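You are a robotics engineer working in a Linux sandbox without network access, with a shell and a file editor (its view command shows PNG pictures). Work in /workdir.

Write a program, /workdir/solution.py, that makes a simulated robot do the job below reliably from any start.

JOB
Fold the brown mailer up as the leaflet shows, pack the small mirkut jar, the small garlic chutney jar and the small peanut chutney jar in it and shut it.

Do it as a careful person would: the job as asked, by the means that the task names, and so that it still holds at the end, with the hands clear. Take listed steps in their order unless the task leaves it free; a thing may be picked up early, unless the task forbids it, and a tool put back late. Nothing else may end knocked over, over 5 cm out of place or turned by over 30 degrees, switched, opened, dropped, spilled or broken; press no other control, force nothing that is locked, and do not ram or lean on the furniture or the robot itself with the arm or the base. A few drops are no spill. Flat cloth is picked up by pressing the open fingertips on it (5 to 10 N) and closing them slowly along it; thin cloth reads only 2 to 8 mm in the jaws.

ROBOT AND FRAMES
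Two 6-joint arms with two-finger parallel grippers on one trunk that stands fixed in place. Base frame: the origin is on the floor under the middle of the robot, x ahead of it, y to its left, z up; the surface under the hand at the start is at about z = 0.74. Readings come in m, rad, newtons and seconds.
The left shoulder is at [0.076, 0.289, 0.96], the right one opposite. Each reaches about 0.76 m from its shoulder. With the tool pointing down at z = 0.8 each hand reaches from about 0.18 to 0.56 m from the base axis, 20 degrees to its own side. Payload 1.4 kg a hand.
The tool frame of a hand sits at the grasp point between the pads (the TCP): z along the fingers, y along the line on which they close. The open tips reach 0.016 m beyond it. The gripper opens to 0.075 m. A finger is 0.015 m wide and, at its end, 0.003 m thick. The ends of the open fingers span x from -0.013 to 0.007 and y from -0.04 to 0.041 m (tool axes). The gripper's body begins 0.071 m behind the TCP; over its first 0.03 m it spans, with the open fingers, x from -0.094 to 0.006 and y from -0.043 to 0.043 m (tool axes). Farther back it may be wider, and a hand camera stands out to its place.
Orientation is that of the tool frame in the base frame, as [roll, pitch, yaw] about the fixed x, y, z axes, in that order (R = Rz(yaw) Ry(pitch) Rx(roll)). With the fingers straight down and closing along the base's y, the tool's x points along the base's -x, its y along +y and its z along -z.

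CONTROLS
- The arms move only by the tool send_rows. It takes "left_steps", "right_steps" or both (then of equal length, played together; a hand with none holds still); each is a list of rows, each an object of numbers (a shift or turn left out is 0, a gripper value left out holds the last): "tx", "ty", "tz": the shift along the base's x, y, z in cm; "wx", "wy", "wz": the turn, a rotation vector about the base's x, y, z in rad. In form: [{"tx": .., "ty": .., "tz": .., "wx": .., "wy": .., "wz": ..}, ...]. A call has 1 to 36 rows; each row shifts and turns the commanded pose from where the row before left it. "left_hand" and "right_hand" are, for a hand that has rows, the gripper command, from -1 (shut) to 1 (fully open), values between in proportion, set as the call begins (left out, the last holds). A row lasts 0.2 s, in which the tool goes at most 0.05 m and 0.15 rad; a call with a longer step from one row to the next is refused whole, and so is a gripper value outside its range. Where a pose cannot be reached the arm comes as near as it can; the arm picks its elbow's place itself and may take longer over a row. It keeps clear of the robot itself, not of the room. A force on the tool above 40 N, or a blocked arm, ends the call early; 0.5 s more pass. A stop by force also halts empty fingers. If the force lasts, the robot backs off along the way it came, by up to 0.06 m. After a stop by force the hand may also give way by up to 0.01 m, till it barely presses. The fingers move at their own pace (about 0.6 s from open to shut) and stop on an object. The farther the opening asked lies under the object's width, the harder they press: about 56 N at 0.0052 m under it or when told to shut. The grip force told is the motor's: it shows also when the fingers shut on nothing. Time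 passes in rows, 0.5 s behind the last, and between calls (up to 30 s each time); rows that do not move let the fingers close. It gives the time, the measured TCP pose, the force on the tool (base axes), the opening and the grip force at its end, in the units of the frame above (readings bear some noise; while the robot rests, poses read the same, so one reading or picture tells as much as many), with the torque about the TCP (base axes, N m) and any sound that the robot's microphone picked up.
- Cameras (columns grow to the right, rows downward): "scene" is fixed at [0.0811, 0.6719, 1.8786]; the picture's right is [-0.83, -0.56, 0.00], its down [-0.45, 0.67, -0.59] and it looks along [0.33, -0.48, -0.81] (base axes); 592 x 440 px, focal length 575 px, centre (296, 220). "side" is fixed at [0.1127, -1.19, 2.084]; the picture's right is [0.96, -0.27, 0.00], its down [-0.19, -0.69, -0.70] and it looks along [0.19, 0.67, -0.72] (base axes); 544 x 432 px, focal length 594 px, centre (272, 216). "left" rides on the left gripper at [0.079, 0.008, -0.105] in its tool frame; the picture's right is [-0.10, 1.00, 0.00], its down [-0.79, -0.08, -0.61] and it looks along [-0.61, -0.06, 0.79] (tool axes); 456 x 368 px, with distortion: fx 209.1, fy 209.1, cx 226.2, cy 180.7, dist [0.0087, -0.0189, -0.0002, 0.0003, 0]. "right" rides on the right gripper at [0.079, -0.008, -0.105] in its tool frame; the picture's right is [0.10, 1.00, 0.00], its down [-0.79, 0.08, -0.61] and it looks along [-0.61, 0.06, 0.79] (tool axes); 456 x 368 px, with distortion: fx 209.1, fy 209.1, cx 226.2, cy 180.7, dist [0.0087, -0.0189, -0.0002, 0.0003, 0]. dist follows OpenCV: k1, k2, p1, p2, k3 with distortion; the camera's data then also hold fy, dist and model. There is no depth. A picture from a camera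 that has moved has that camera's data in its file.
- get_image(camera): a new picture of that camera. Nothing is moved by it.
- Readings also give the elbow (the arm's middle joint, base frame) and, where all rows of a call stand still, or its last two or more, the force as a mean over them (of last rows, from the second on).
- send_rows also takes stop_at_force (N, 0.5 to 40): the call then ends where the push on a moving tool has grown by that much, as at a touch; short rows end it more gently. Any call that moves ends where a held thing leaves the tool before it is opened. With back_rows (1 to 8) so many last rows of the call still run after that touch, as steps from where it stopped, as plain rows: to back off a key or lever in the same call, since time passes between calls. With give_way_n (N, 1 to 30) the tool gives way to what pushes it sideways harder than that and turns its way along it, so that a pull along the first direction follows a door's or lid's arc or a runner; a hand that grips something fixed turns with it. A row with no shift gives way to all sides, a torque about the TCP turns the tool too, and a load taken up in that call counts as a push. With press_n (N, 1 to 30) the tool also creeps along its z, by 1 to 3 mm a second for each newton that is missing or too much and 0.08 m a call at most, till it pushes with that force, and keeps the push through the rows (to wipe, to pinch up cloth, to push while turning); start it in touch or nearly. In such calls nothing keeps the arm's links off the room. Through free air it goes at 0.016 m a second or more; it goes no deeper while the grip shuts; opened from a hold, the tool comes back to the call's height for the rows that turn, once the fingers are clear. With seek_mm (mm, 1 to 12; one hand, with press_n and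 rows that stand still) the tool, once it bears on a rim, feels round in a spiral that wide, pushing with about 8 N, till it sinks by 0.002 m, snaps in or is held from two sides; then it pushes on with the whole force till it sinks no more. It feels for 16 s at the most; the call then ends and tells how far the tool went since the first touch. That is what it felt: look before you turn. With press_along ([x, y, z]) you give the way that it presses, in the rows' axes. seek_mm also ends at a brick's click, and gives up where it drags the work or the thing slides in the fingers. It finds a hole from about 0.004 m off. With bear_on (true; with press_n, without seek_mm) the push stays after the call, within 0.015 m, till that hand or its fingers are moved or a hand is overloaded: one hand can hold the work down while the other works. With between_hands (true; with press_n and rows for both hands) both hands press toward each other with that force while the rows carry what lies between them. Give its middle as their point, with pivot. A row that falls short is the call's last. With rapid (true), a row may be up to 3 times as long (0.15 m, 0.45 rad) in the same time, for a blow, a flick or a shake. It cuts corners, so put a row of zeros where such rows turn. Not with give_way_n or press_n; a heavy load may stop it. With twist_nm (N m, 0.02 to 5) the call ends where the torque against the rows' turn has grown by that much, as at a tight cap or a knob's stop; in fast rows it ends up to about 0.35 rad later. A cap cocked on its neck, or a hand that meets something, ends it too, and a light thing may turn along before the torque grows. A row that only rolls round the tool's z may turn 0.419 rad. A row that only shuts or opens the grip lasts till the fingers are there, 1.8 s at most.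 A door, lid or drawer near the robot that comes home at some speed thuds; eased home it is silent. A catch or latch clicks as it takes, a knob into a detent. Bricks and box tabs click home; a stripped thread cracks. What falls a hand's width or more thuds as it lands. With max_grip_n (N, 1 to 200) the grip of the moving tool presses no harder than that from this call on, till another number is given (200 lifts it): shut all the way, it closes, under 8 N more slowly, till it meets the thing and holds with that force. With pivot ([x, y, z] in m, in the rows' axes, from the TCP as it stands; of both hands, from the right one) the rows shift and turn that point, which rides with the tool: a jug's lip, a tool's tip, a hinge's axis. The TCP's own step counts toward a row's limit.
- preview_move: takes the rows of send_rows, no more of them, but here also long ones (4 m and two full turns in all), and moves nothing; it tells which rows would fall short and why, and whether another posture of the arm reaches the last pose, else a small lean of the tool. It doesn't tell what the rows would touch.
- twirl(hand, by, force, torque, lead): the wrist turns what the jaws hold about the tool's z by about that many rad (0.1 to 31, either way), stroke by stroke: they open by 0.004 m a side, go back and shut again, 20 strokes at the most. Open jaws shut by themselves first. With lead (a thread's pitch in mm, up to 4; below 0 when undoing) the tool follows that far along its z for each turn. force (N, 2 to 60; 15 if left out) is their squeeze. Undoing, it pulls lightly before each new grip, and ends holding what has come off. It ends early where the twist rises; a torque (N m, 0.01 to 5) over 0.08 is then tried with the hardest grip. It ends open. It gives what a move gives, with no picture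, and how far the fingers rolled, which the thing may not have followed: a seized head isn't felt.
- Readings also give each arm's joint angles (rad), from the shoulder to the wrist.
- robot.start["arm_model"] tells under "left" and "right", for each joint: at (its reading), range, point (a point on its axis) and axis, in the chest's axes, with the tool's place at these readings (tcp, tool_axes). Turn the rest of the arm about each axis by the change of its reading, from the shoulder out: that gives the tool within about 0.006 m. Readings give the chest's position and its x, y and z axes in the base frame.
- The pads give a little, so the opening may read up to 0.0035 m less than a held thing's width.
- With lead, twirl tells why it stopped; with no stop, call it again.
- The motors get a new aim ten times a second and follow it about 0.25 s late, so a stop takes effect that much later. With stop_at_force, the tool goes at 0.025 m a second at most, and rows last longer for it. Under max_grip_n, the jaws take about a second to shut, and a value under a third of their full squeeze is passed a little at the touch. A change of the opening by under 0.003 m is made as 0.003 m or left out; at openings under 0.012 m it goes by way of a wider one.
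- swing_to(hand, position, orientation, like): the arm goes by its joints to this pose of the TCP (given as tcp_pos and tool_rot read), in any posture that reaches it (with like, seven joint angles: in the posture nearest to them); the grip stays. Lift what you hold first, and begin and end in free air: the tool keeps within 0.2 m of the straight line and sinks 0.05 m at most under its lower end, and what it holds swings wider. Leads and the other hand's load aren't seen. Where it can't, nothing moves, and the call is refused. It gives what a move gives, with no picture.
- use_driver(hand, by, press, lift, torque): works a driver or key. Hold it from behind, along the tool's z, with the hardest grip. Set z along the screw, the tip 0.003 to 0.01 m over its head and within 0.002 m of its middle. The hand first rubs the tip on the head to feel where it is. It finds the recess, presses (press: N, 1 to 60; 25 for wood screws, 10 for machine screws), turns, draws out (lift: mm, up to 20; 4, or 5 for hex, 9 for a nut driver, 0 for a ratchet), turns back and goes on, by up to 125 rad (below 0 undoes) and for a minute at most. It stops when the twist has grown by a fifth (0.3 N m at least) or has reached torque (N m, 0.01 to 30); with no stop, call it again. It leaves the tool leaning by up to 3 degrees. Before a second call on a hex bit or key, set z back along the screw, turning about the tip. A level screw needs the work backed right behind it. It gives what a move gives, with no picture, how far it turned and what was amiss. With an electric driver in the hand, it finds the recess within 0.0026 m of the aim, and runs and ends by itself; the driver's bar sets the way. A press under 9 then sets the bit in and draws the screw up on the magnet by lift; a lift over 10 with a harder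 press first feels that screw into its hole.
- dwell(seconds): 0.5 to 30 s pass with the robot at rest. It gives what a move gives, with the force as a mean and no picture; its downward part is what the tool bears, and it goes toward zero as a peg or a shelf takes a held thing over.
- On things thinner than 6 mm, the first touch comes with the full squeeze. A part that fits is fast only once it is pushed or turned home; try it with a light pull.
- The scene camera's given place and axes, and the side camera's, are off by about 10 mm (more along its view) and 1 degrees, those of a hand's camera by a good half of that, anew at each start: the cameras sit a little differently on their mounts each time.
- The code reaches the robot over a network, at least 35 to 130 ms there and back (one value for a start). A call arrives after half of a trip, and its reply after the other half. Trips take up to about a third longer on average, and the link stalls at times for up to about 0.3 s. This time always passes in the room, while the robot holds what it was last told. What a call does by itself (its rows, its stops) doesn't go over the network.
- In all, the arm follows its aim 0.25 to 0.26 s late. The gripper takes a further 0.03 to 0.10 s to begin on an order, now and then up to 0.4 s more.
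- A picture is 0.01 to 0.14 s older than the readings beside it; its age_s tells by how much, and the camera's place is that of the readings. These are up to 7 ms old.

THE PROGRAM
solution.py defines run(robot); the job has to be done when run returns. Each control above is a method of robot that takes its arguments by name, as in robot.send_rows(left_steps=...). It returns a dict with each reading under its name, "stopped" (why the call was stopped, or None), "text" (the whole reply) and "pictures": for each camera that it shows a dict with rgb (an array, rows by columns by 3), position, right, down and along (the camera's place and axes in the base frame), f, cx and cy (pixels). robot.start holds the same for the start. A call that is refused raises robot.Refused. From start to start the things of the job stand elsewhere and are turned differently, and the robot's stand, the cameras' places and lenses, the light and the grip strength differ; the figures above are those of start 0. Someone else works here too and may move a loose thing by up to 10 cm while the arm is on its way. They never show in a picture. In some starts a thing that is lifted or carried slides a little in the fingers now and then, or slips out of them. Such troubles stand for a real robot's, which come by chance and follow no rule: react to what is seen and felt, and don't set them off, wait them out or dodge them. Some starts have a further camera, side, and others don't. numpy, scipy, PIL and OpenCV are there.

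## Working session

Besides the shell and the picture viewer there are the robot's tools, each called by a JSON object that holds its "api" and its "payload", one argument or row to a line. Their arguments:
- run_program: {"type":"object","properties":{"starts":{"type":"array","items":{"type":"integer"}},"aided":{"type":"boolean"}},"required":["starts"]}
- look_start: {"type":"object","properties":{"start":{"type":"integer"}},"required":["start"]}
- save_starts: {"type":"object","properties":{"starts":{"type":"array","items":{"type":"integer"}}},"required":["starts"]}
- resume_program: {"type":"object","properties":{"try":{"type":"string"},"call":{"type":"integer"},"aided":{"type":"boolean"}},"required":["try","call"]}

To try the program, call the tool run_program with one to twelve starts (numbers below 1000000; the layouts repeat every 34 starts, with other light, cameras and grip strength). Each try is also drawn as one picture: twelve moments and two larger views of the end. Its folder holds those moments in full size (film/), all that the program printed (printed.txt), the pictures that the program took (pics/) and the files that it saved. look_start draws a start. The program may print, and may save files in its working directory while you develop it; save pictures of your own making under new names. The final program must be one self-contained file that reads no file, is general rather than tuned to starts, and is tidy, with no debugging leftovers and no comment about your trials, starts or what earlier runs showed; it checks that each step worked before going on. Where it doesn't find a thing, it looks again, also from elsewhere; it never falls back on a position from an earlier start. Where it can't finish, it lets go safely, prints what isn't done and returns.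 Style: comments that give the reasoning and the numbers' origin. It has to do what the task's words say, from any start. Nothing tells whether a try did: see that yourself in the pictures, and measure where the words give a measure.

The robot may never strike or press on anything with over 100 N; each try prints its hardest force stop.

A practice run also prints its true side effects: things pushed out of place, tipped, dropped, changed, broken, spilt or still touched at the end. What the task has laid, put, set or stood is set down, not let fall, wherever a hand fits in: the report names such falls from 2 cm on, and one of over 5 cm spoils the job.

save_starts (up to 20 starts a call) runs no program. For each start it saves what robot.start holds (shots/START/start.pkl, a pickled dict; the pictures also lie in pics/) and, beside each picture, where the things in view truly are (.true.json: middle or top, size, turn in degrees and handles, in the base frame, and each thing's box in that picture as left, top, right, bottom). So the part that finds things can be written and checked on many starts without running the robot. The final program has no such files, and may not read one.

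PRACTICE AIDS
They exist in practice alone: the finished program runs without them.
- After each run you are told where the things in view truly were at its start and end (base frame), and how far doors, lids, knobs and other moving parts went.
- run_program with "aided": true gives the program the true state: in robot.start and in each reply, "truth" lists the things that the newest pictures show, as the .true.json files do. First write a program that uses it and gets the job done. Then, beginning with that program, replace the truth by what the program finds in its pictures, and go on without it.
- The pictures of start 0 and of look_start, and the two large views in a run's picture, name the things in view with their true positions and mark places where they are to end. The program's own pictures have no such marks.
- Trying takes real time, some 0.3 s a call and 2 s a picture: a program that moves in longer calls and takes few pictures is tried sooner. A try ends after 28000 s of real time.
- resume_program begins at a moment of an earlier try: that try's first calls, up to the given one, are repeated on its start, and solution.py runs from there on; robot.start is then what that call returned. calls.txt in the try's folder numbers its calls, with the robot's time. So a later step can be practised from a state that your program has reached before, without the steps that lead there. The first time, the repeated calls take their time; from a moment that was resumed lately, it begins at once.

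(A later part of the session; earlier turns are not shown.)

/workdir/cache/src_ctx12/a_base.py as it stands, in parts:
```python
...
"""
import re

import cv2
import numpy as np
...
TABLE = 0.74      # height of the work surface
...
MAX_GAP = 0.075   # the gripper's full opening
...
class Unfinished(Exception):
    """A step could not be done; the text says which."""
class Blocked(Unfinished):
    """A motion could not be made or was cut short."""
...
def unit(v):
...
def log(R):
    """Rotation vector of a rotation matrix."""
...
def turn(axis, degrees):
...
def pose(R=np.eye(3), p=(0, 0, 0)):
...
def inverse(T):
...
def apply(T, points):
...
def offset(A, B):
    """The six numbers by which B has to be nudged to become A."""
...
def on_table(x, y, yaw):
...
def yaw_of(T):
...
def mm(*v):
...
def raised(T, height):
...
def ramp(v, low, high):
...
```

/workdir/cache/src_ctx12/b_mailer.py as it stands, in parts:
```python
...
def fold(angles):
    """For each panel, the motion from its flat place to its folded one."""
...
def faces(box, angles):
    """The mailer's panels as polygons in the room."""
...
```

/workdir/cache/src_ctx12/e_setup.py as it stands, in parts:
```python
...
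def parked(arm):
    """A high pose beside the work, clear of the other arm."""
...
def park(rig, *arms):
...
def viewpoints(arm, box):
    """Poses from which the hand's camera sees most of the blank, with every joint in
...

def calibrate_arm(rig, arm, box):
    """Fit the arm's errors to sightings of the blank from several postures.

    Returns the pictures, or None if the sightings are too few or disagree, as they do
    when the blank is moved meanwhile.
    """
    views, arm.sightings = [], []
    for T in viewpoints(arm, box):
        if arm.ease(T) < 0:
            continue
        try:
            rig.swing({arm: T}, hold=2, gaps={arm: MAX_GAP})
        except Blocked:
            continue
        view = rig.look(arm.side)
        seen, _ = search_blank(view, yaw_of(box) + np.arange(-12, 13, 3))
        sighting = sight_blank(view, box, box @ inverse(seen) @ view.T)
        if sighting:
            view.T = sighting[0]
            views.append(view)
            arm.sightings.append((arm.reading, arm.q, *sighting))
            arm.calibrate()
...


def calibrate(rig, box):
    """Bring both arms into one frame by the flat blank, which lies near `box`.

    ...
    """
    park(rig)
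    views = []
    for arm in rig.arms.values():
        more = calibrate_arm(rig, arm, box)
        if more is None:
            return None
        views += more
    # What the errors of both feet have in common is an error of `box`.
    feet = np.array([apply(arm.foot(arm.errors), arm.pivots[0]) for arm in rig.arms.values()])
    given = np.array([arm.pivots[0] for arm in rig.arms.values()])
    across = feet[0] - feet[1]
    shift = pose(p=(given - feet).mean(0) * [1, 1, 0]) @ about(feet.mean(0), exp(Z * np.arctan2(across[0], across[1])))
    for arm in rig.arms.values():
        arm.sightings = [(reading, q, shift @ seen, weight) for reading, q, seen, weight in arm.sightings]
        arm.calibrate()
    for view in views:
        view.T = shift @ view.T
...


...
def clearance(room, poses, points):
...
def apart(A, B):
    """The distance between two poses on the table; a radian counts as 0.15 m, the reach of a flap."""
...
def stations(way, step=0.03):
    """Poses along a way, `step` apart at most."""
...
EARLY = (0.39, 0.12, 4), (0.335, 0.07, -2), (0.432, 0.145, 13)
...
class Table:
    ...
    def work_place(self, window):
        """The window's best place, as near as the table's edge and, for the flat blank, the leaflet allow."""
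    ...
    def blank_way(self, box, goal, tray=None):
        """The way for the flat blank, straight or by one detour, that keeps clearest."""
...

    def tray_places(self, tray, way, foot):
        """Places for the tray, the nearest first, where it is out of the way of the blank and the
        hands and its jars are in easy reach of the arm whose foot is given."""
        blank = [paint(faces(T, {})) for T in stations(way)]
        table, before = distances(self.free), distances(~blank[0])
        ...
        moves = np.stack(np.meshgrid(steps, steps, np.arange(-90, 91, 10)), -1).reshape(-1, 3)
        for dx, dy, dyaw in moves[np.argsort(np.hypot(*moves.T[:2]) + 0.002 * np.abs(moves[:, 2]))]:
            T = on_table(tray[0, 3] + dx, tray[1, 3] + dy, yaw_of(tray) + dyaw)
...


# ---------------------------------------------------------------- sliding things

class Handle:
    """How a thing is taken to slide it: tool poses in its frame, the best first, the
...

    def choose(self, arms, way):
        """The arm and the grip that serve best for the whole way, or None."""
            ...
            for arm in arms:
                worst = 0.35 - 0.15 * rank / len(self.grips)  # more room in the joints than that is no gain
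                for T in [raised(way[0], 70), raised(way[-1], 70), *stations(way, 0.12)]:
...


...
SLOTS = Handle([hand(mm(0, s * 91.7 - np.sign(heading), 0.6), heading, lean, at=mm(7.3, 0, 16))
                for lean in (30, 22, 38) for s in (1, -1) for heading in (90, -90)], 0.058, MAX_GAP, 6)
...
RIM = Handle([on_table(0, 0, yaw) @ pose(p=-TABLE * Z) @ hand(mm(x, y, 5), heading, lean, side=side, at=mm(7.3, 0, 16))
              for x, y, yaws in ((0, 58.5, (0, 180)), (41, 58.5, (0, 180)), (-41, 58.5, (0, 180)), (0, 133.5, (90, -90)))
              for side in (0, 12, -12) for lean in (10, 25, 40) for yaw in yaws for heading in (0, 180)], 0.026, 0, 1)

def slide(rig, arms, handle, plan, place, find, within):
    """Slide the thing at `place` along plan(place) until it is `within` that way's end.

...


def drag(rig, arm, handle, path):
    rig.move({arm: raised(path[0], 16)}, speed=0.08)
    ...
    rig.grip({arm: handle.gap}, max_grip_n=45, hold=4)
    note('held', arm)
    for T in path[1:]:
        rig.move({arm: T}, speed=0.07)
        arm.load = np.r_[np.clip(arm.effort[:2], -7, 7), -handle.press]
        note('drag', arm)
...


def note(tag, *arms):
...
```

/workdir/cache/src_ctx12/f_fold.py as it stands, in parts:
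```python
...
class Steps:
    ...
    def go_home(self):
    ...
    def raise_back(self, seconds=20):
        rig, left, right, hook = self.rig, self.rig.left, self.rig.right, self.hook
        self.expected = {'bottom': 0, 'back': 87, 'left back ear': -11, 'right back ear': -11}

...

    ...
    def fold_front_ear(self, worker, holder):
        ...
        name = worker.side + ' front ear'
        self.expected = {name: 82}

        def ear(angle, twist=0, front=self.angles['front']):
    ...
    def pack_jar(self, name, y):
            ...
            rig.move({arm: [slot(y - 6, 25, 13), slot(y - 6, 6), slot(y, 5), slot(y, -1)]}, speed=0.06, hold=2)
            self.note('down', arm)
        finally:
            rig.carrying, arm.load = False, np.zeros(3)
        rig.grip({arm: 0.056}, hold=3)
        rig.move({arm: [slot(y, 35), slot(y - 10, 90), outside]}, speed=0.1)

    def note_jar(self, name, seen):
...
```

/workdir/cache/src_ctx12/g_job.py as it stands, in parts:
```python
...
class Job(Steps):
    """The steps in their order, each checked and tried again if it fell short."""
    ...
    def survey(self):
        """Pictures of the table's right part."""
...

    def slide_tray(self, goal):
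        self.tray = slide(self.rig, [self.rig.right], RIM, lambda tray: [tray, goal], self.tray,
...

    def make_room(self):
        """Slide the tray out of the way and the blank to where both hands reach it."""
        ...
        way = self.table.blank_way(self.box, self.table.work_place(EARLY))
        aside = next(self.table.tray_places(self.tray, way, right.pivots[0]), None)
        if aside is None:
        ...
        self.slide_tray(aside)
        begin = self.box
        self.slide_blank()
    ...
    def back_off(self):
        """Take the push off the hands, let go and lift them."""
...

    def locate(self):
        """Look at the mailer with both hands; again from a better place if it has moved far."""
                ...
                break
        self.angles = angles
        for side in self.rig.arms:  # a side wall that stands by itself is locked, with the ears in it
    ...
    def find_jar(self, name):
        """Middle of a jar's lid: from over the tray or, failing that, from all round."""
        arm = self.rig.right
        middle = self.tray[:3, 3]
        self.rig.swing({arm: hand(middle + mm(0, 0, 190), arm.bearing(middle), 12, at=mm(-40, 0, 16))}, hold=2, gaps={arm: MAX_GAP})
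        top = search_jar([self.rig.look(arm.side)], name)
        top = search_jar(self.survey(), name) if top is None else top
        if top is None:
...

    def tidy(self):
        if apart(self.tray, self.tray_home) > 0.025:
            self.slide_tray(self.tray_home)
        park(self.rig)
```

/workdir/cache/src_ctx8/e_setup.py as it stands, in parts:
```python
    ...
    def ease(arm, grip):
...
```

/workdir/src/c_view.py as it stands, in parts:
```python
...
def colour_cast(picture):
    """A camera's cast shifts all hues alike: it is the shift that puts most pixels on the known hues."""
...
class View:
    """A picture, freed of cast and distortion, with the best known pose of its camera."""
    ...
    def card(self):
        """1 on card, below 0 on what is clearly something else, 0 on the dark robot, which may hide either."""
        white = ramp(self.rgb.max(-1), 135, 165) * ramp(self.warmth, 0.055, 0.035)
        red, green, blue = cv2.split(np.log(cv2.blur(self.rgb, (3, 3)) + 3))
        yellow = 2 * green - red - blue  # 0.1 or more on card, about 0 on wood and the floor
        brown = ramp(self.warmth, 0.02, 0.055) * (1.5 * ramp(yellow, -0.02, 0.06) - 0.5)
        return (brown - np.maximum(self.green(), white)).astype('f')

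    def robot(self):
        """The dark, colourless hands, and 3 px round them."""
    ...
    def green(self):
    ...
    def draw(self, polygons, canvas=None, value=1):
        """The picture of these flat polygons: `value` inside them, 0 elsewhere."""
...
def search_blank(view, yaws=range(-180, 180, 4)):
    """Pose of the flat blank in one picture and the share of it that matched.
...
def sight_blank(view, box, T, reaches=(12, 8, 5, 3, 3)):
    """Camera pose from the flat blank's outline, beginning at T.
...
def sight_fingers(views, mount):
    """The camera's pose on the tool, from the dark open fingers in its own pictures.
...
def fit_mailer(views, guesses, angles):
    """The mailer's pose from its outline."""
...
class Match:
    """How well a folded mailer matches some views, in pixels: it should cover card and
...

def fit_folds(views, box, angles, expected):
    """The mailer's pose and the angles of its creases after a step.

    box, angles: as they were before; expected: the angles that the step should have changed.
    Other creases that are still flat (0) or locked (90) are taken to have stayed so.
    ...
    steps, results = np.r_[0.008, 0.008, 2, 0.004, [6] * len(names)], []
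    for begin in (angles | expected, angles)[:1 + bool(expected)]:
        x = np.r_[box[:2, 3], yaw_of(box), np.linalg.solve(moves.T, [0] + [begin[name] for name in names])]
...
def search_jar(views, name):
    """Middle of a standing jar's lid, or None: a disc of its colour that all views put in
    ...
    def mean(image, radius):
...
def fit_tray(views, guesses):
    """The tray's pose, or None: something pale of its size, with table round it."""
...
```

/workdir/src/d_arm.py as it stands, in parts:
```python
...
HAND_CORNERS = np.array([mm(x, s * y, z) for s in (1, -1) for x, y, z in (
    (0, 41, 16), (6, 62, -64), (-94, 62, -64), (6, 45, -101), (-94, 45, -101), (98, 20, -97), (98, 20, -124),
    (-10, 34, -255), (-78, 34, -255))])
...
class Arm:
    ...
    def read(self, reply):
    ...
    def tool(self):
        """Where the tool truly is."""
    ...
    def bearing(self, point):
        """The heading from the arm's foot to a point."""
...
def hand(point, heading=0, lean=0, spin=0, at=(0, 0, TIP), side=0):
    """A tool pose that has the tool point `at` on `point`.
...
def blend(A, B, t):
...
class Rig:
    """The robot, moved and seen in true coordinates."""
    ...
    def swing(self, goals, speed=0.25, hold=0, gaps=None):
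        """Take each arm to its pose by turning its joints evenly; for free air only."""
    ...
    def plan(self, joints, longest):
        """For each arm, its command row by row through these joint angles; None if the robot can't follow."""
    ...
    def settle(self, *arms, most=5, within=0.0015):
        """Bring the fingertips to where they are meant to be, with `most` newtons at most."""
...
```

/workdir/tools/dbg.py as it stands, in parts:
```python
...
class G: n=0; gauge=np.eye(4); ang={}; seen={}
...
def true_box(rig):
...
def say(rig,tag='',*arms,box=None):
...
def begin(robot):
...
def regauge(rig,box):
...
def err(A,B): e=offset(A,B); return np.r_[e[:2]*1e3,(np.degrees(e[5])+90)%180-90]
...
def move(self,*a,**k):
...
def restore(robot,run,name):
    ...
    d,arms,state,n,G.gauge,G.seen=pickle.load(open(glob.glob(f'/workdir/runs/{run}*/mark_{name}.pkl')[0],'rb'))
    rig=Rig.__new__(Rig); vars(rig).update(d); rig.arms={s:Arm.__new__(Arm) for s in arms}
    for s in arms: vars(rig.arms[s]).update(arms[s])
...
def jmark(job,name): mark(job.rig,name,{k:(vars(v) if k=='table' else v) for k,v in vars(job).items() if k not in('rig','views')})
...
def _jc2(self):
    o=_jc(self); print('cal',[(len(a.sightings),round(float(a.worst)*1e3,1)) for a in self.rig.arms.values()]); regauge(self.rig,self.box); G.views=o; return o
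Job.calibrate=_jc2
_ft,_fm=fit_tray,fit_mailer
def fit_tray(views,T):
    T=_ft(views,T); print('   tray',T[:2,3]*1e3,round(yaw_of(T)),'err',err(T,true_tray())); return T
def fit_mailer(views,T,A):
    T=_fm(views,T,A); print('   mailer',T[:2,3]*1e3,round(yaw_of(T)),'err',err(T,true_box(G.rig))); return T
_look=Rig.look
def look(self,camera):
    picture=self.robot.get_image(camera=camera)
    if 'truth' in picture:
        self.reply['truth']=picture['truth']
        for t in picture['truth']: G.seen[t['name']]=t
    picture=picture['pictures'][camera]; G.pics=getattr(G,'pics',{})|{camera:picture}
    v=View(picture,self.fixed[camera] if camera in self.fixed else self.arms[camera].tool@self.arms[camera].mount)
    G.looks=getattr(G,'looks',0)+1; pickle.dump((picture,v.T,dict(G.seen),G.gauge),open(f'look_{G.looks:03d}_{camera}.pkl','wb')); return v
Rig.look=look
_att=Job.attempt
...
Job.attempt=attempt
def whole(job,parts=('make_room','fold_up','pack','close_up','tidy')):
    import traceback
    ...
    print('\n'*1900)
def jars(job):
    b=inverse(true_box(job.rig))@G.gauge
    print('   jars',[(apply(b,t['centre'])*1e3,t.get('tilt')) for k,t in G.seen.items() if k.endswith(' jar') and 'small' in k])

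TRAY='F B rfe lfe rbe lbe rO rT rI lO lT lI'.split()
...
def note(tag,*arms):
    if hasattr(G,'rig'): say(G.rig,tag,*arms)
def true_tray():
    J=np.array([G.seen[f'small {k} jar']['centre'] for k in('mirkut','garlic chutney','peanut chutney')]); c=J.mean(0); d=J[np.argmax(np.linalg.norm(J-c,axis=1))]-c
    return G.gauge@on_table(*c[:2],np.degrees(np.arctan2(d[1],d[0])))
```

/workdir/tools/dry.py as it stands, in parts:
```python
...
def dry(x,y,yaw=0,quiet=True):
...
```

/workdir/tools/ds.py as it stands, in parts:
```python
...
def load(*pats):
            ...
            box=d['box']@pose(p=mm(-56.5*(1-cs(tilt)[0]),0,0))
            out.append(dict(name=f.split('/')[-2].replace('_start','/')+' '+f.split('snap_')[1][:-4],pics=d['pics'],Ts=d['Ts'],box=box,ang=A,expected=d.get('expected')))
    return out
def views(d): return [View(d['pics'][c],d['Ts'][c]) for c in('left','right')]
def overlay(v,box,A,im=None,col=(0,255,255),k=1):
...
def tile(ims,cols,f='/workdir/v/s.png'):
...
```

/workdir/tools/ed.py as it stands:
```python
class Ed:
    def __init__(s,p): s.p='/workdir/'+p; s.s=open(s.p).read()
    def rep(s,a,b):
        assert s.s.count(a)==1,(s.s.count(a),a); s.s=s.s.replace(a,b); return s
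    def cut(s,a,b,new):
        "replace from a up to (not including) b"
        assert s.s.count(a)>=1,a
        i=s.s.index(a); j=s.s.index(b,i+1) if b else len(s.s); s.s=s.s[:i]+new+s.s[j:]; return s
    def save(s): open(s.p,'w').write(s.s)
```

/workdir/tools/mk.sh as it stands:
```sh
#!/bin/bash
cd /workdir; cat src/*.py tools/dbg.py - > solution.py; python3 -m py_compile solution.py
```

```bash
cd /workdir; cat > /tmp/e.py <<'E'
exec(open('/workdir/tools/ed.py').read())
e=Ed('src/e_setup.py')
# one more look of the first arm shows whether the blank has stayed put
e.cut("def calibrate_arm(rig, arm, box):","def calibrate(rig, box):",'''def sight(rig, arm, box, T):
    """Add a sighting of the blank from the tool pose T to the arm's; returns the picture, or None."""
    try:
        rig.swing({arm: T}, hold=2, gaps={arm: MAX_GAP})
    except Blocked:
        return None
    view = rig.look(arm.side)
    seen, _ = search_blank(view, yaw_of(box) + np.arange(-12, 13, 3))
    sighting = sight_blank(view, box, box @ inverse(seen) @ view.T)
    if sighting is None:
        return None
    view.T = sighting[0]
    arm.sightings.append((arm.reading, arm.q, *sighting))
    arm.calibrate()
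    return view


''')
e.cut("    park(rig)\n    views = []","    # What the errors of both feet",'''    park(rig)
    views = []
    for arm in rig.arms.values():
        arm.sightings = []
        own = [view for T in viewpoints(arm, box) if arm.ease(T) > 0 and (view := sight(rig, arm, box, T))]
        park(rig, arm)
        if len(own) < 4:
            return None
        arm.mount = sight_fingers(own, arm.mount)
        views += own
    # The first arm looks once more. If the blank has been moved meanwhile, its sightings disagree.
    stayed = any(sight(rig, rig.left, box, T) for T in viewpoints(rig.left, box) if rig.left.ease(T) > 0)
    park(rig, rig.left)
    if not stayed or max(arm.calibrate() for arm in rig.arms.values()) > 0.0065:
        return None
''')
e.cut("    def tray_places(self, tray, way, foot):","        blank = [paint",'''    def tray_place(self, tray, way, foot):
        """The nearest place for the tray where it is out of the way of the blank and the hands,
        and its jars are in easy reach of the arm whose foot is given."""
''')
e.cut("        for dx, dy, dyaw in moves[","# ---------------------------------------------------------------- sliding",'''        moves = moves[np.argsort(np.hypot(*moves.T[:2]) + 0.002 * np.abs(moves[:, 2]))]
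        for slack in (0, 0.012, 0.025, 0.05):  # on a crowded table, give up the margins bit by bit
            for dx, dy, dyaw in moves:
                T = on_table(tray[0, 3] + dx, tray[1, 3] + dy, yaw_of(tray) + dyaw)
                jars = apply(T, ends)
                # A jar has to go into the box at a lean under 28 degrees, with which an arm reaches 0.55 m.
                if (jars[:, 0].min() > min(0.32, apply(tray, ends)[:, 0].min() - 1e-3) - slack
                        and np.linalg.norm((jars - foot)[:, :2], axis=1).max() < 0.54 + slack / 4
                        and clearance(after, [T], rim) > -slack and clearance(table, [T], rim) >= least - slack / 2
                        and clearance(np.minimum(table, before), stations([tray, T]), rim) > least - 0.005 - slack / 2):
                    return T
        raise Unfinished('there is no room to fold the mailer')


''')
e.cut("    def choose(self, arms, way):","                worst = 0.35",'''    def choose(self, arms, way, allowed):
        """The arm and the allowed grip that serve best for the whole way, or None."""
        best, choice = 0.03, None
        for rank, grip in enumerate(self.grips):
            for arm in arms if allowed(grip) else ():
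''')
e.cut("def slide(rig, arms, handle, plan, place, find, within):","def drag(","")
e.rep("""    note('held', arm)
""","""    note('held', arm)
    if arm.gap < 0.001:
        raise Blocked('the fingers have shut on nothing')
""")
e.save()

e=Ed('src/g_job.py')
e.cut("    def slide_tray(self, goal):","    def make_room(self):",'''    def overlook(self, point):
        """A picture by the right hand with this point of the table in the middle of its free view."""
        arm = self.rig.right
        # That middle lies 16 degrees from the fingers' direction; from 0.36 m the whole tray is in sight.
        poses = [hand(point, arm.bearing(point), lean, at=mm(-20, 0, 241)) for lean in (5, 15, 25, 35, 45)]
        self.rig.swing({arm: max(poses, key=lambda T: min(arm.ease(T), 0.15))}, hold=2, gaps={arm: MAX_GAP})
        return self.rig.look(arm.side)

    def locate_tray(self, guesses):
        tray = fit_tray([self.overlook(blend(guesses[0], guesses[-1], 0.7)[:3, 3])], guesses)
        if tray is not None and apart(tray, guesses[-1]) > 0.04:
            tray = fit_tray([self.overlook(tray[:3, 3])], [tray])
        tray = fit_tray(self.survey(), guesses) if tray is None else tray
        if tray is None:
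            raise Unfinished('the tray is not to be seen')
        self.tray = tray
        return tray

    def fit_outline(self, views, guesses):
        return fit_mailer(views, guesses, self.angles)

    def locate_outline(self, guesses):
        self.box = guesses[-1]
        self.box = self.fit_outline(self.look_from_home(), guesses)
        return self.box

    def slide(self, arms, handle, plan, place, fit, locate, within, clear=lambda T: True):
        """Slide the thing at `place` along plan(place) until it is `within` that way's end.

        fit(views, guesses) places it in pictures and locate(guesses) looks for it afresh;
        clear(T) tells whether a hand at T has room.
        """
        rig, failed = self.rig, []

        def allowed(grip):
            return not any(grip is other for other in failed) and all(clear(T @ grip) for T in stations(way))
        for _ in range(6):
            way = plan(place)
            if apart(place, way[-1]) < within:
                return
            # If no grip lasts the whole way, go a part of it.
            while not (choice := handle.choose(arms, way, allowed)):
                if apart(way[0], way[-1]) < 0.02:
                    return
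                way = way[:2] if len(way) > 2 else [place, blend(*way, 0.6)]
            arm, grip = choice
            guesses = [place]
            try:
                rig.swing({other: parked(other) for other in rig.arms.values()} | {arm: raised(place @ grip, 130)},
                          gaps={arm: handle.open_gap})
                rig.move({arm: raised(place @ grip, 60)}, speed=0.12)
                rig.settle(arm)
                seen = fit([rig.look(arm.side)], guesses)
                if seen is not None and not handle.gap:  # along a pinched wall, so near a view tells little
                    along = np.cross(Z, (place @ grip)[:3, 1])
                    seen[:3, 3] -= unit(along) * (unit(along) @ offset(seen, place)[:3])
                if seen is not None and apart(seen, place) < 0.025:  # else it has been moved meanwhile
                    guesses = stations([seen, *way[1:]])
                    drag(rig, arm, handle, [T @ grip for T in guesses])
                rig.move({arm: raised(arm.aim, 70)})
            except Blocked:
                failed.append(grip)
                self.back_off()
            place = locate(guesses)

    def slide_tray(self, goal):
        def clear(T):  # of the folded mailer, by 25 mm
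            corners = apply(inverse(self.box) @ T, HAND_CORNERS)
            return self.angles['back'] < 30 or (np.abs(corners) > mm(85, 125, 95)).any(1).all()
        self.slide([self.rig.right], RIM, lambda tray: [tray, goal], self.tray, fit_tray, self.locate_tray, 0.02, clear)

    def slide_blank(self):
        goal = self.table.work_place(EARLY)
        self.slide(self.rig.arms.values(), SLOTS, lambda box: self.table.blank_way(box, goal, self.tray), self.box,
                   self.fit_outline, self.locate_outline, 0.016)

    def slide_box(self):
        """Take the mailer by its front wall and bring it back to the work place."""
        goal, front = self.table.work_place(self.window), fold(self.angles)['front']
        wall = Handle([front @ pose(turn(Y, -90), mm(-98.5, y, 1.5)) @ hand((0, 0, 0), spin=spin, side=side)
                       for side in (0, 15, -15, 30, -30) for y in (-30, 30) for spin in (90, -90)], 0.036, 0, 0)
        self.slide(self.rig.arms.values(), wall, lambda box: [box, goal], self.box, self.fit_outline, self.locate_outline, 0.015)

''')
e.cut("        aside = next(","        begin = self.box","        self.slide_tray(self.table.tray_place(self.tray, way, right.pivots[0]))\n")
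e.cut("    def locate(self):","        self.angles = angles",'''    def look_from_home(self):
        try:
            self.go_home()
        except Blocked:
            self.back_off()
            self.go_home()
        return [self.rig.look(side) for side in self.rig.arms]

    def locate(self):
        """Look at the mailer with both hands; again from a better place if it has moved far."""
        expected, self.expected = self.expected, {}
        for _ in range(3):
            before, self.views = self.box, self.look_from_home()
            outline = fit_mailer(self.views, [before], self.angles | expected)
            self.box, angles = fit_folds(self.views, [before, outline][:1 + (apart(before, outline) > 0.04)], self.angles, expected)
            if apart(before, self.box) < 0.045:
                break
''')
e.cut("        arm = self.rig.right\n        middle = self.tray","        top = search_jar(self.survey","        top = search_jar([self.overlook(self.tray[:3, 3])], name)\n")
e.rep("        if apart(self.tray, self.tray_home) > 0.025:\n","        if apart(self.locate_tray([self.tray]), self.tray_home) > 0.025:\n")
e.save()

e=Ed('src/c_view.py')
e.rep("def fit_folds(views, box, angles, expected):","def fit_folds(views, guesses, angles, expected):")
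e.rep("    box, angles: as they were before; expected:","    guesses: of its pose; angles: as they were before; expected:")
e.rep("    for begin in (angles | expected, angles)[:1 + bool(expected)]:","    for box, begin in product(guesses, (angles | expected, angles)[:1 + bool(expected)]):")
e.save()
Ed('src/a_base.py').rep("import re\n","import re\nfrom itertools import product\n").save()

e=Ed('tools/dbg.py')
e.cut("def fit_tray(views,T):","_look=Rig.look",'''def fit_tray(views,T):
    T=_ft(views,T)
    if T is None: print('   tray None err 999')
    elif 'jar tray' in G.seen: print('   tray',T[:2,3]*1e3,round(yaw_of(T)),'err',err(T,true_tray()))
    return T
_fo=Job.fit_outline
def _fo2(self,views,g):
    T=_fo(self,views,g)
    if G.seen: print('   mailer',T[:2,3]*1e3,round(yaw_of(T)),'err',err(T,true_box(G.rig)))
    return T
Job.fit_outline=_fo2
''')
e.cut("def look(self,camera):","Rig.look=look",'''class Tap:
    def __init__(s,rig): s.rig,s.r=rig,rig.robot
    def get_image(s,camera):
        p=s.p=s.r.get_image(camera=camera)
        if 'truth' in p:
            s.rig.reply['truth']=p['truth']
            for t in p['truth']: G.seen[t['name']]=t
        return p
def look(self,camera):
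    tap=self.robot=Tap(self)
    try: v=_look(self,camera)
    finally: self.robot=tap.r
    picture=tap.p['pictures'][camera]; G.pics=getattr(G,'pics',{})|{camera:picture}
    G.looks=getattr(G,'looks',0)+1; pickle.dump((picture,v.T,dict(G.seen),G.gauge),open(f'look_{G.looks:03d}_{camera}.pkl','wb')); return v
''')
e.cut("    J=np.array([G.seen[f'small {k} jar']['centre'] for k in('mirkut','garlic chutney','peanut chutney')]); c=J.mean(0)","    return G.gauge@on_table(*c[:2]","    t=G.seen['jar tray']\n")
e.rep("    return G.gauge@on_table(*c[:2],np.degrees(np.arctan2(d[1],d[0])))","    return G.gauge@on_table(*t['centre'][:2],t['yaw'])")
e.rep("    rig=Rig.__new__(Rig); vars(rig).update(d);","    rig=Rig.__new__(Rig); rig.casts={}; vars(rig).update(d);")
e.rep("print('cal',[(len(a.sightings),round(float(a.worst)*1e3,1)) for a in self.rig.arms.values()]); regauge(self.rig,self.box);","print('cal',[(len(a.sightings),round(float(a.worst)*1e3,1)) for a in self.rig.arms.values()]); G.seen and regauge(self.rig,self.box);")
e.rep("    if hasattr(G,'rig'): say(G.rig,tag,*arms)","    if hasattr(G,'rig') and G.seen: say(G.rig,tag,*arms)")
e.rep("def jars(job):\n","def jars(job):\n    if not G.seen: return\n")
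e.save()
E
python3 /tmp/e.py; grep -n "fit_folds" tools/*.py | cut -c1-170; cat tools/evalfit.py
```

```text
tools/dbg.py:135:_ff=fit_folds
tools/dbg.py:136:def fit_folds(views,box,angles,expected):
tools/evalfit.py:25:        box,A=fit_folds(views(d),d['box']@pose(turn(Z,1),mm(4,3,0)) if tag=='recentre' else box,A,ex); e=offset(box,d['box'])
exec(open('/workdir/tools/ds.py').read())
import time
from multiprocessing import Pool
AB={'bottom':'t','front':'F','back':'B','lid':'L','tuck':'T'}
for s_ in('left','right'):
    for k,v in(('front ear','fe'),('back ear','be'),('outer','O'),('rim','T'),('inner','I'),('wing','W')): AB[f'{s_} {k}']=s_[0]+v
def guesses(tag):
    tag=tag.replace('_',' '); sd=tag.split()[0]
    if tag=='raise front': return {'bottom':15,'back':20,'front':47}
    if tag=='set front': return {'front':86,'bottom':15,'back':20,'left front ear':-11,'right front ear':-11}
    if tag=='raise back': return {'back':87,'bottom':0,'left back ear':-11,'right back ear':-11}
    if tag=='nudge back': return {'back':87}
    if tag.endswith('back ear'): return {tag:82,'back':78}
    if tag.endswith('ear'): return {tag:82}
    if tag.endswith('side'): return {sd+' '+k:50 for k in('outer','rim','inner')}
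    if tag=='tuck': return {'tuck':75,'lid':2}
    if tag.endswith('wing'): return {tag:96}
    if tag=='shut': return {'lid':90,'tuck':88}
    return {}
def one(S):
    o=[]; box,A=S[0]['box'],dict.fromkeys(PANELS,0)
    for d in S:
        t=time.process_time(); tag=d['name'].split()[1][3:]; ex=guesses(tag) if d['expected'] is None else d['expected']; sd=tag.split('_')[0]
        if d['expected'] is None and tag.endswith('side') and d['ang'][sd+' rim']>80: ex={}; A|={f'{sd} {k}':90 for k in('outer','rim','inner','front ear','back ear')}
        box,A=fit_folds(views(d),d['box']@pose(turn(Z,1),mm(4,3,0)) if tag=='recentre' else box,A,ex); e=offset(box,d['box'])
        for sd in('left','right'):
            if A[sd+' outer']>78 and A[sd+' rim']+A[sd+' inner']>155: A|={f'{sd} {k}':90 for k in('outer','rim','inner','front ear','back ear')}
        o.append(f"{d['name'][:30]} e({e[0]*1e3:4.1f},{e[1]*1e3:4.1f},{np.degrees(e[5]):4.1f}) "+' '.join(f"{AB[k]}{d['ang'][k]:.0f}>{A[k]:.0f}" for k in PANELS if abs(A[k]-d['ang'][k])>4.5 and not k.endswith(('rim','inner'))))
    return '\n'.join(l for l in o if not QUIET or '>' in l or max(map(abs,eval(l[l.index('e(')+1:l.index(')')+1])))>4)
QUIET=True
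if __name__=='__main__':
    cv2.setNumThreads(1); R=[load(r+'*/snap*') for r in sys.argv[1:] or ['071_start15','071_start32']]
    with Pool(2) as P: print('\n'.join(P.map(one,R,1)))
```

```bash
cd /workdir; cat > /tmp/e.py <<'E'
exec(open('/workdir/tools/ed.py').read())
Ed('tools/evalfit.py').rep("fit_folds(views(d),d['box']@pose(turn(Z,1),mm(4,3,0)) if tag=='recentre' else box,A,ex)","fit_folds(views(d),[d['box']@pose(turn(Z,1),mm(4,3,0)) if tag=='recentre' else box],A,ex)").save()
Ed('tools/ds.py').rep("def views(d): return [View(d['pics'][c],d['Ts'][c]) for c in('left','right')]","""CAST={}
def cast(run,c):
    if (run,c) not in CAST:
        F=sorted(glob.glob(f'/workdir/runs/{run}/look_*_{c}.pkl'))[:5]; CAST[run,c]=np.median([colour_cast(pickle.load(open(f,'rb'))[0]) for f in F],0) if F else None
    return CAST[run,c]
def views(d): return [View(d['pics'][c],d['Ts'][c],cast(d['run'],c)) for c in('left','right')]""").rep("out.append(dict(name=","out.append(dict(run=f.split('/')[-2],name=").save()
E
python3 /tmp/e.py; python3 tools/evalfit.py 075_start35 075_start44; grep -h -B9 -A3 "passed its limit" runs/075_start35/printed.txt | grep -v extra | cut -c1-170 | sed 's/F=.*//' | tail -26
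```

```text
075/35 01_raise_front e( 3.1,-0.5, 0.0) F47>53
075/35 21_shut e( 1.8, 0.2,-0.2) T88>110
075/44 01_raise_front e( 6.5,-0.6, 0.0) F47>52
075/44 05_fold_back_ear e( 1.4, 0.9, 0.5) F78>69 rfe-16>-11
075/44 06_fold_front_ear e(-0.6, 0.8, 0.0) F88>70 lfe-16>-10 rfe83>0
075/44 07_fold_back_ear e( 0.4,-1.1, 0.5) F88>70 rfe83>0
075/44 08_fold_front_ear e( 0.4, 0.8,-0.2) F87>70 lfe82>-61 rfe83>0
075/44 09_recentre e(-0.2, 1.2,-0.5) F87>73 lfe82>-64 rfe83>0
075/44 10_lift_side e(-0.2, 1.2,-0.5) F85>73 lfe82>-64 rfe85>0
075/44 11_square_up e( 0.8, 0.1, 0.0) F89>73 lfe82>-61 rfe85>0
075/44 12_fold_side e( 2.8, 0.1, 0.0) F88>70 lfe82>-61
075/44 13_lift_side e( 1.8, 0.2, 0.0) F88>70 lfe84>-61
075/44 14_fold_side e( 0.8, 0.2, 0.5) F89>77
075/44 21_shut e( 1.7,-0.8,-0.2) T88>112
075/44 22_shut e(-0.3, 0.2,-0.2) T88>112
[579] low: (413,124,0) y4 t0 
    r tip[ 34.  -87.8  28.4] lag[-2.  -1.2 -6.4][-1.  1.  0.] E[ 2.6  1.2 -5.1] g24.2
[582] drawn: (413,124,1) y4 t0 
    r tip[ 34.4 -89.3  31.8] lag[16.9  7.4 30. ][ 2. -4. -1.] E[-1.2 -1.1  6. ] g21.8
[584] squeezed: (414,124,0) y4 t0 
    r tip[ 34.5 -94.2  33.3] lag[16.8 12.4 28.5][ 3. -4. -1.] E[-0.6 -0.2  5.1] g8.4
[589] press 20: (414,124,0) y4 t0 
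    r tip[ 31.1 -96.8  24.5] lag[-65.5 -54.3 -85.8][-10.  16.   1.] E[ -3.1  -2.4 -10.9] g9.0
   STOP stopped in row 1 (right hand): the force on the tool passed its limit at 46 N (the readings are from after the stop); the commanded pose is now the measured one
LOC [603] fold_side: (422,116,3) rfe90 rbe90 rO90 rT93 rI86
== lift_side_l call 498
[621] a14: (415,123,0) y4 t0 
--
[656] low: (415,124,0) y4 t0 F~88 B=88 rfe=90 lfe=90 rbe=90 lbe=90 rO=90 rT=93 rI=86 lO=90 lT=99 lI=62
    l tip[33.4 89.5 29. ] lag[-1.4 -0.5 -7. ][ 0.  1. -0.] E[ 4.5 -0.9 -7.2] g25.0
[659] drawn: (415,124,2) y4 t1 F~88 B=88 rfe=90 lfe=89 rbe=90 lbe=89 rO=90 rT=93 rI=86 lO=89 lT=96 lI=67
    l tip[34.5 90.8 32.6] lag[22.1 -2.5 24.6][-0. -5.  0.] E[-1.   0.7  5.8] g23.2
[661] squeezed: (415,124,1) y4 t0 F~88 B=88 rfe=90 lfe=90 rbe=90 lbe=90 rO=90 rT=93 rI=86 lO=90 lT=73 lI=107
    l tip[33.9 96.  33.3] lag[22.8 -7.7 23.9][-1. -5. -0.] E[-0.4 -0.2  4.9] g8.6
[666] press 20: (415,124,0) y4 t0 F~88 B=88 rfe=90 lfe=90 rbe=90 lbe=90 rO=90 rT=93 rI=87 lO=90 lT=80 lI=100
    l tip[29.3 99.1 22.2] lag[-77.   20.7 -61.2][ 3. 18. -1.] E[-6.3  0.8 -5.4] g9.6
   STOP stopped in row 1 (left hand): the force on the tool passed its limit at 57 N (the readings are from after the stop); the commanded pose is now the measured one
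LOC [680] fold_side: (424,118,3) lfe90>85 lbe90 lO90 lT93>111 lI86>73
== pack_jar_m call 570
   jar err [-9.  -1.6  0. ]
```

```bash
cd /workdir; cat > /tmp/t.py <<'E'
exec(open('/workdir/tools/ds.py').read())
S=load('075_start44/snap*'); d=S[6]; V=views(d); m=Match(V); A=d['ang']; print(d['name'],d['expected'],cast(d['run'],'left'),cast(d['run'],'right'))
for k,B in (('true',{}),('F70',{'front':70}),('F70 e0',{'front':70,'right front ear':0}),('e0',{'right front ear':0}),('F80',{'front':80}),('F70 e40',{'front':70,'right front ear':40})): print(k,round(m(d['box'],A|B)))
ims=[overlay(v,d['box'],A) for v in V]+[cv2.cvtColor(((v.card()+1)*127).clip(0,255).astype('u1'),cv2.COLOR_GRAY2BGR) for v in V]
tile([i[:230] for i in ims],2)
E
python3 /tmp/t.py
```

```text
075/44 06_fold_front_ear {'right front ear': 82} [ 0.04 -0.06] [ 0.05 -0.05]
true 57595
F70 57651
F70 e0 57788
e0 57420
F80 57055
F70 e40 57578
```

View /workdir/v/s.png

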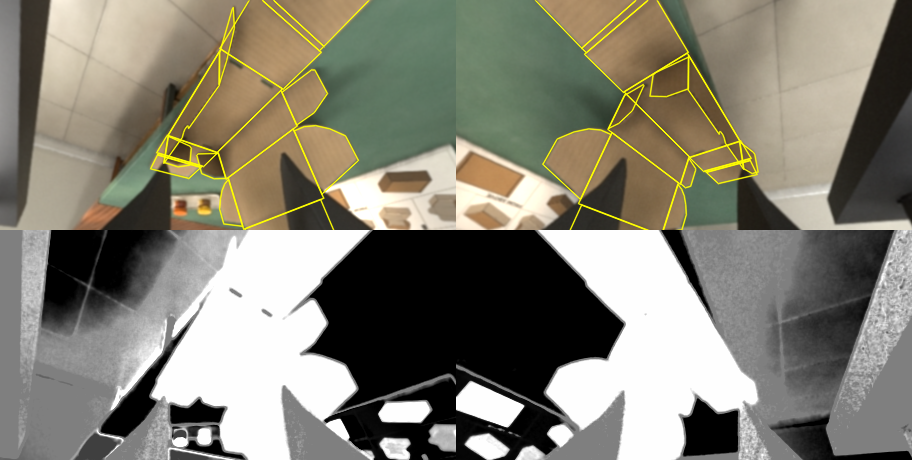

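```bash
cd /workdir; cat > /tmp/t.py <<'E'
exec(open('/workdir/tools/ds.py').read())
for run in ('073_start35','073_start37','073_start44','073_start47','075_start51','075_start44'):
    I=[];O=[]
    for d in load(run+'/snap*')[::3]:
        for v in views(d):
            m=v.draw(faces(d['box'],d['ang'])); rb=v.robot(); i=(cv2.erode(m,np.ones((7,7)))>0)&~rb; o=(cv2.dilate(m,np.ones((61,61)))>0)&(cv2.dilate(m,np.ones((7,7)))==0)&~rb&(v.green()<.3)
            r,g,b=cv2.split(np.log(cv2.blur(v.rgb,(3,3))+3)); F=np.dstack([v.warmth*100,(2*g-r-b)*100,(g-b)*100,v.rgb.max(-1),v.card()*100]); I.append(F[i]); O.append(F[o])
    I=np.vstack(I);O=np.vstack(O); np.set_printoptions(precision=0,suppress=True)
    print(run,'in',*[np.percentile(I[:,k],[2,10,50,98]) for k in range(4)],'\n   out',*[np.percentile(O[:,k],[10,50,75,90]) for k in range(5)])
E
python3 /tmp/t.py | sed 's/\.//g'
```

```text
073_start35 in [ 6  7  7 14] [ 6  8 10 20] [26 28 30 50] [ 42  68 108 143] 
   out [1 2 3 8] [-1  4  5  8] [ 7 11 14 18] [ 75 129 139 182] [-100    0   12   30]
073_start37 in [ 6  7  7 14] [ 7  9 11 23] [27 29 31 58] [ 41  67 102 144] 
   out [1 2 7 9] [-4  5  7 12] [ 7 11 17 35] [ 65 128 162 189] [-100  -21    8  100]
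073_start44 in [ 6  7  7 13] [ 8  9 12 23] [27 29 32 50] [ 44  70 101 141] 
   out [1 2 3 6] [ 3  6  7 11] [ 9 13 16 21] [ 77 120 140 182] [-91   0  15  43]
073_start47 in [6 7 7 8] [ 8  9 10 13] [27 28 30 32] [ 96 105 123 142] 
   out [1 2 5 9] [ 3  5 12 13] [ 7 11 20 38] [100 145 168 185] [-100  -28   84  100]
075_start51 in [6 7 7 8] [ 7  9 11 13] [27 28 30 34] [101 110 129 147] 
   out [1 2 3 3] [3 4 5 7] [ 8 12 13 15] [104 155 172 182] [-99 -58  14  26]
075_start44 in [ 6  7  7 13] [ 7 10 12 23] [28 29 32 51] [ 48  73 106 144] 
   out [1 2 3 8] [ 3  6  7 13] [10 13 17 21] [ 70 117 139 188] [-90   0  17  49]
```

```bash
cd /workdir; cat > /tmp/e.py <<'E'
exec(open('/workdir/tools/ed.py').read())
e=Ed('src/c_view.py')
e.rep("""        white = ramp(self.rgb.max(-1), 135, 165) * ramp(self.warmth, 0.055, 0.035)
""","""        # Floor, wall, leaflet and tray. The blur between card and table has their colour, but is thinner.
        pale = (np.abs(cv2.blur(self.warmth, (3, 3)) - 0.015) < 0.03) & (self.rgb.max(-1) > 85)
        pale = cv2.morphologyEx(pale.astype('u1'), cv2.MORPH_OPEN, np.ones((5, 5))) > 0
""").rep("        return (brown - np.maximum(self.green(), white)).astype('f')","        return np.where(pale, -0.8, brown - self.green()).astype('f')").save()
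e=Ed('src/f_fold.py')
e.rep("self.expected = {'bottom': 0, 'back': 87, 'left back ear'","self.expected = {'bottom': 0, 'front': 80, 'back': 87, 'left back ear'")
e.rep("        self.expected = {name: 82}\n","        self.expected = {name: 82, 'front': 87}\n").save()
Ed('tools/evalfit.py').rep("sd=tag.split('_')[0]\n","sd=tag.split('_')[0]\n        if 'front_ear' in tag or tag.endswith('front_ear'): ex=ex|{'front':87}\n        if tag=='raise_back': ex=ex|{'front':80}\n").save()
E
python3 /tmp/e.py; time python3 tools/evalfit.py 075_start35 075_start44 073_start35 073_start37 073_start44 073_start47
```

```text
075/35 01_raise_front e( 3.1,-0.5,-0.0) F47>53
075/35 19_fold_wing e(-2.2,-0.8,-0.3) rW97>102
075/35 21_shut e( 1.8, 0.2,-0.2) T88>110
075/44 02_recentre e( 1.8,-0.8, 0.5) F48>53
075/44 21_shut e( 1.7,-0.8,-0.2) T88>112
075/44 22_shut e(-0.3, 0.2,-0.7) T88>112 lW98>104
073/35 01_raise_front_front e( 6.2, 1.5,-0.2) F48>54
073/35 02_set_front_front e( 2.2,-0.5,-0.2) F88>93
073/35 22_recentre e( 2.2,-0.5, 1.0) rW-1>4
073/35 23_fold_wing_right_wing e( 2.2,-0.5, 1.0) rW-1>6
073/37 01_raise_front_front e( 6.4, 0.4, 0.2) 
073/37 03_raise_back_back e( 0.0, 1.1, 0.7) F80>90 lfe-14>-19
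073/37 04_fold_back_ear_right_ e( 0.0, 1.2, 0.5) F80>90
073/37 23_shut_lid e( 1.7, 0.3, 0.7) T91>115 lW98>102
073/44 01_raise_front_front e( 4.4,-0.6,-0.5) 
073/44 02_set_front_front e( 3.4, 0.4, 0.0) F88>92 rfe-13>-20

real	1m26.813s
user	2m29.505s
sys	0m1.806s
```

```bash
cd /workdir; cat > /tmp/e.py <<'E'
exec(open('/workdir/tools/ed.py').read())
e=Ed('src/f_fold.py')
e.rep("""            self.note('down', arm)
        finally:""","""            self.note('down', arm)
        except Blocked:
            if arm.gap > 0.035 and arm.tool[2, 3] > TABLE + 0.035:  # still held in the air: take it back
                rig.move({arm: [pose(p=(outside - arm.tool)[2, 3] * Z) @ arm.tool, raised(grasp, 85), grasp]}, speed=0.1, hold=2)
            raise
        finally:""").save()
e=Ed('src/g_job.py')
e.cut("    def tidy(self):","        park(self.rig)",'''    def put_tray_back(self):
        if self.tray is not None and apart(self.locate_tray([self.tray]), self.tray_home) > 0.025:
            self.slide_tray(self.tray_home)
            if apart(self.tray, self.tray_home) > 0.045:
                raise Unfinished('it could not be slid')

    def do_in_turn(self, stages):
        """Do the stages until one fails; then let go and tell what is left undone."""
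        for number, stage in enumerate(stages.values()):
            try:
                stage()
            except (Unfinished, self.rig.robot.Refused) as reason:
                print(f'Not done: {", ".join(list(stages)[number:])} ({reason}).')
                self.back_off()
                return

    def do(self):
        self.do_in_turn({'making room': self.make_room, 'folding the mailer': self.fold_up,
                         'packing the jars': self.pack, 'shutting the lid': self.close_up})
        self.do_in_turn({'putting the tray back': self.put_tray_back})
        self.do_in_turn({'taking the hands clear': lambda: park(self.rig)})


def run(robot):
    Job(Rig(robot)).do()
''').rep("        park(self.rig)\n","")
e.rep("                except Blocked:\n                    pass\n","                except (Blocked, rig.robot.Refused):\n                    pass\n").save()
e=Ed('tools/dbg.py')
e.cut("def whole(job,parts","def jars(job):",'''def whole(job,parts=None):
    import traceback
    try:
        if parts is None: job.do()
        for p in parts or (): getattr(job,p)()
        print('DONE')
    except Exception as e:
        traceback.print_exc(file=open('tb.txt','w')); print('FAILED',repr(e),traceback.extract_tb(e.__traceback__)[-1][1:3])
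    print('\\n'*1900)
def _after(name,f):
    g=getattr(Job,name)
    def h(self,*a):
        o=g(self,*a); f(self); return o
    setattr(Job,name,h)
_after('make_room',lambda job:cv2.imwrite('free.png',(job.table.free*255).astype('u1').T[::-1,::-1]))
_after('pack',lambda job:(jars(job),setattr(G,'hide',TRAY)))
_after('close_up',lambda job:(jars(job),jmark(job,'closed')))
''').save()
E
python3 /tmp/e.py; tail -8 src/g_job.py; tools/mk.sh <<'E'
def run(robot): whole(Job(begin(robot)))
E
cat > /tmp/t.py <<'E'
exec(open('/workdir/tools/dry.py').read())
job=dry(.42,.12,3); job.rig.look=lambda c:None; r=job.rig.right
for p in ((.34,-.35),(.3,-.2),(.45,-.28),(.56,-.13),(.68,-.24),(.61,-.28),(.42,.0)):
    job.overlook(np.r_[p,TABLE]); T=r.tool; print(p,T[:3,3],np.degrees(np.arccos(-T[2,2])).round(),r.ease(T).round(2))
E
python3 /tmp/t.py
```

```text
        self.do_in_turn({'putting the tray back': self.put_tray_back})
        self.do_in_turn({'taking the hands clear': lambda: park(self.rig)})


def run(robot):
    Job(Rig(robot)).do()


(0.34, -0.35) [ 0.3 -0.3  1. ] 5.0 0.3
(0.3, -0.2) [ 0.3 -0.2  1. ] 5.0 0.29
(0.45, -0.28) [ 0.4 -0.3  1. ] 5.0 0.22
(0.56, -0.13) [ 0.5 -0.2  1. ] 15.0 0.31
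(0.68, -0.24) [ 0.6 -0.3  0.9] 25.0 0.54
(0.61, -0.28) [ 0.5 -0.3  1. ] 15.0 0.22
(0.42, 0.0) [ 0.4 -0.1  1. ] 15.0 0.45
```

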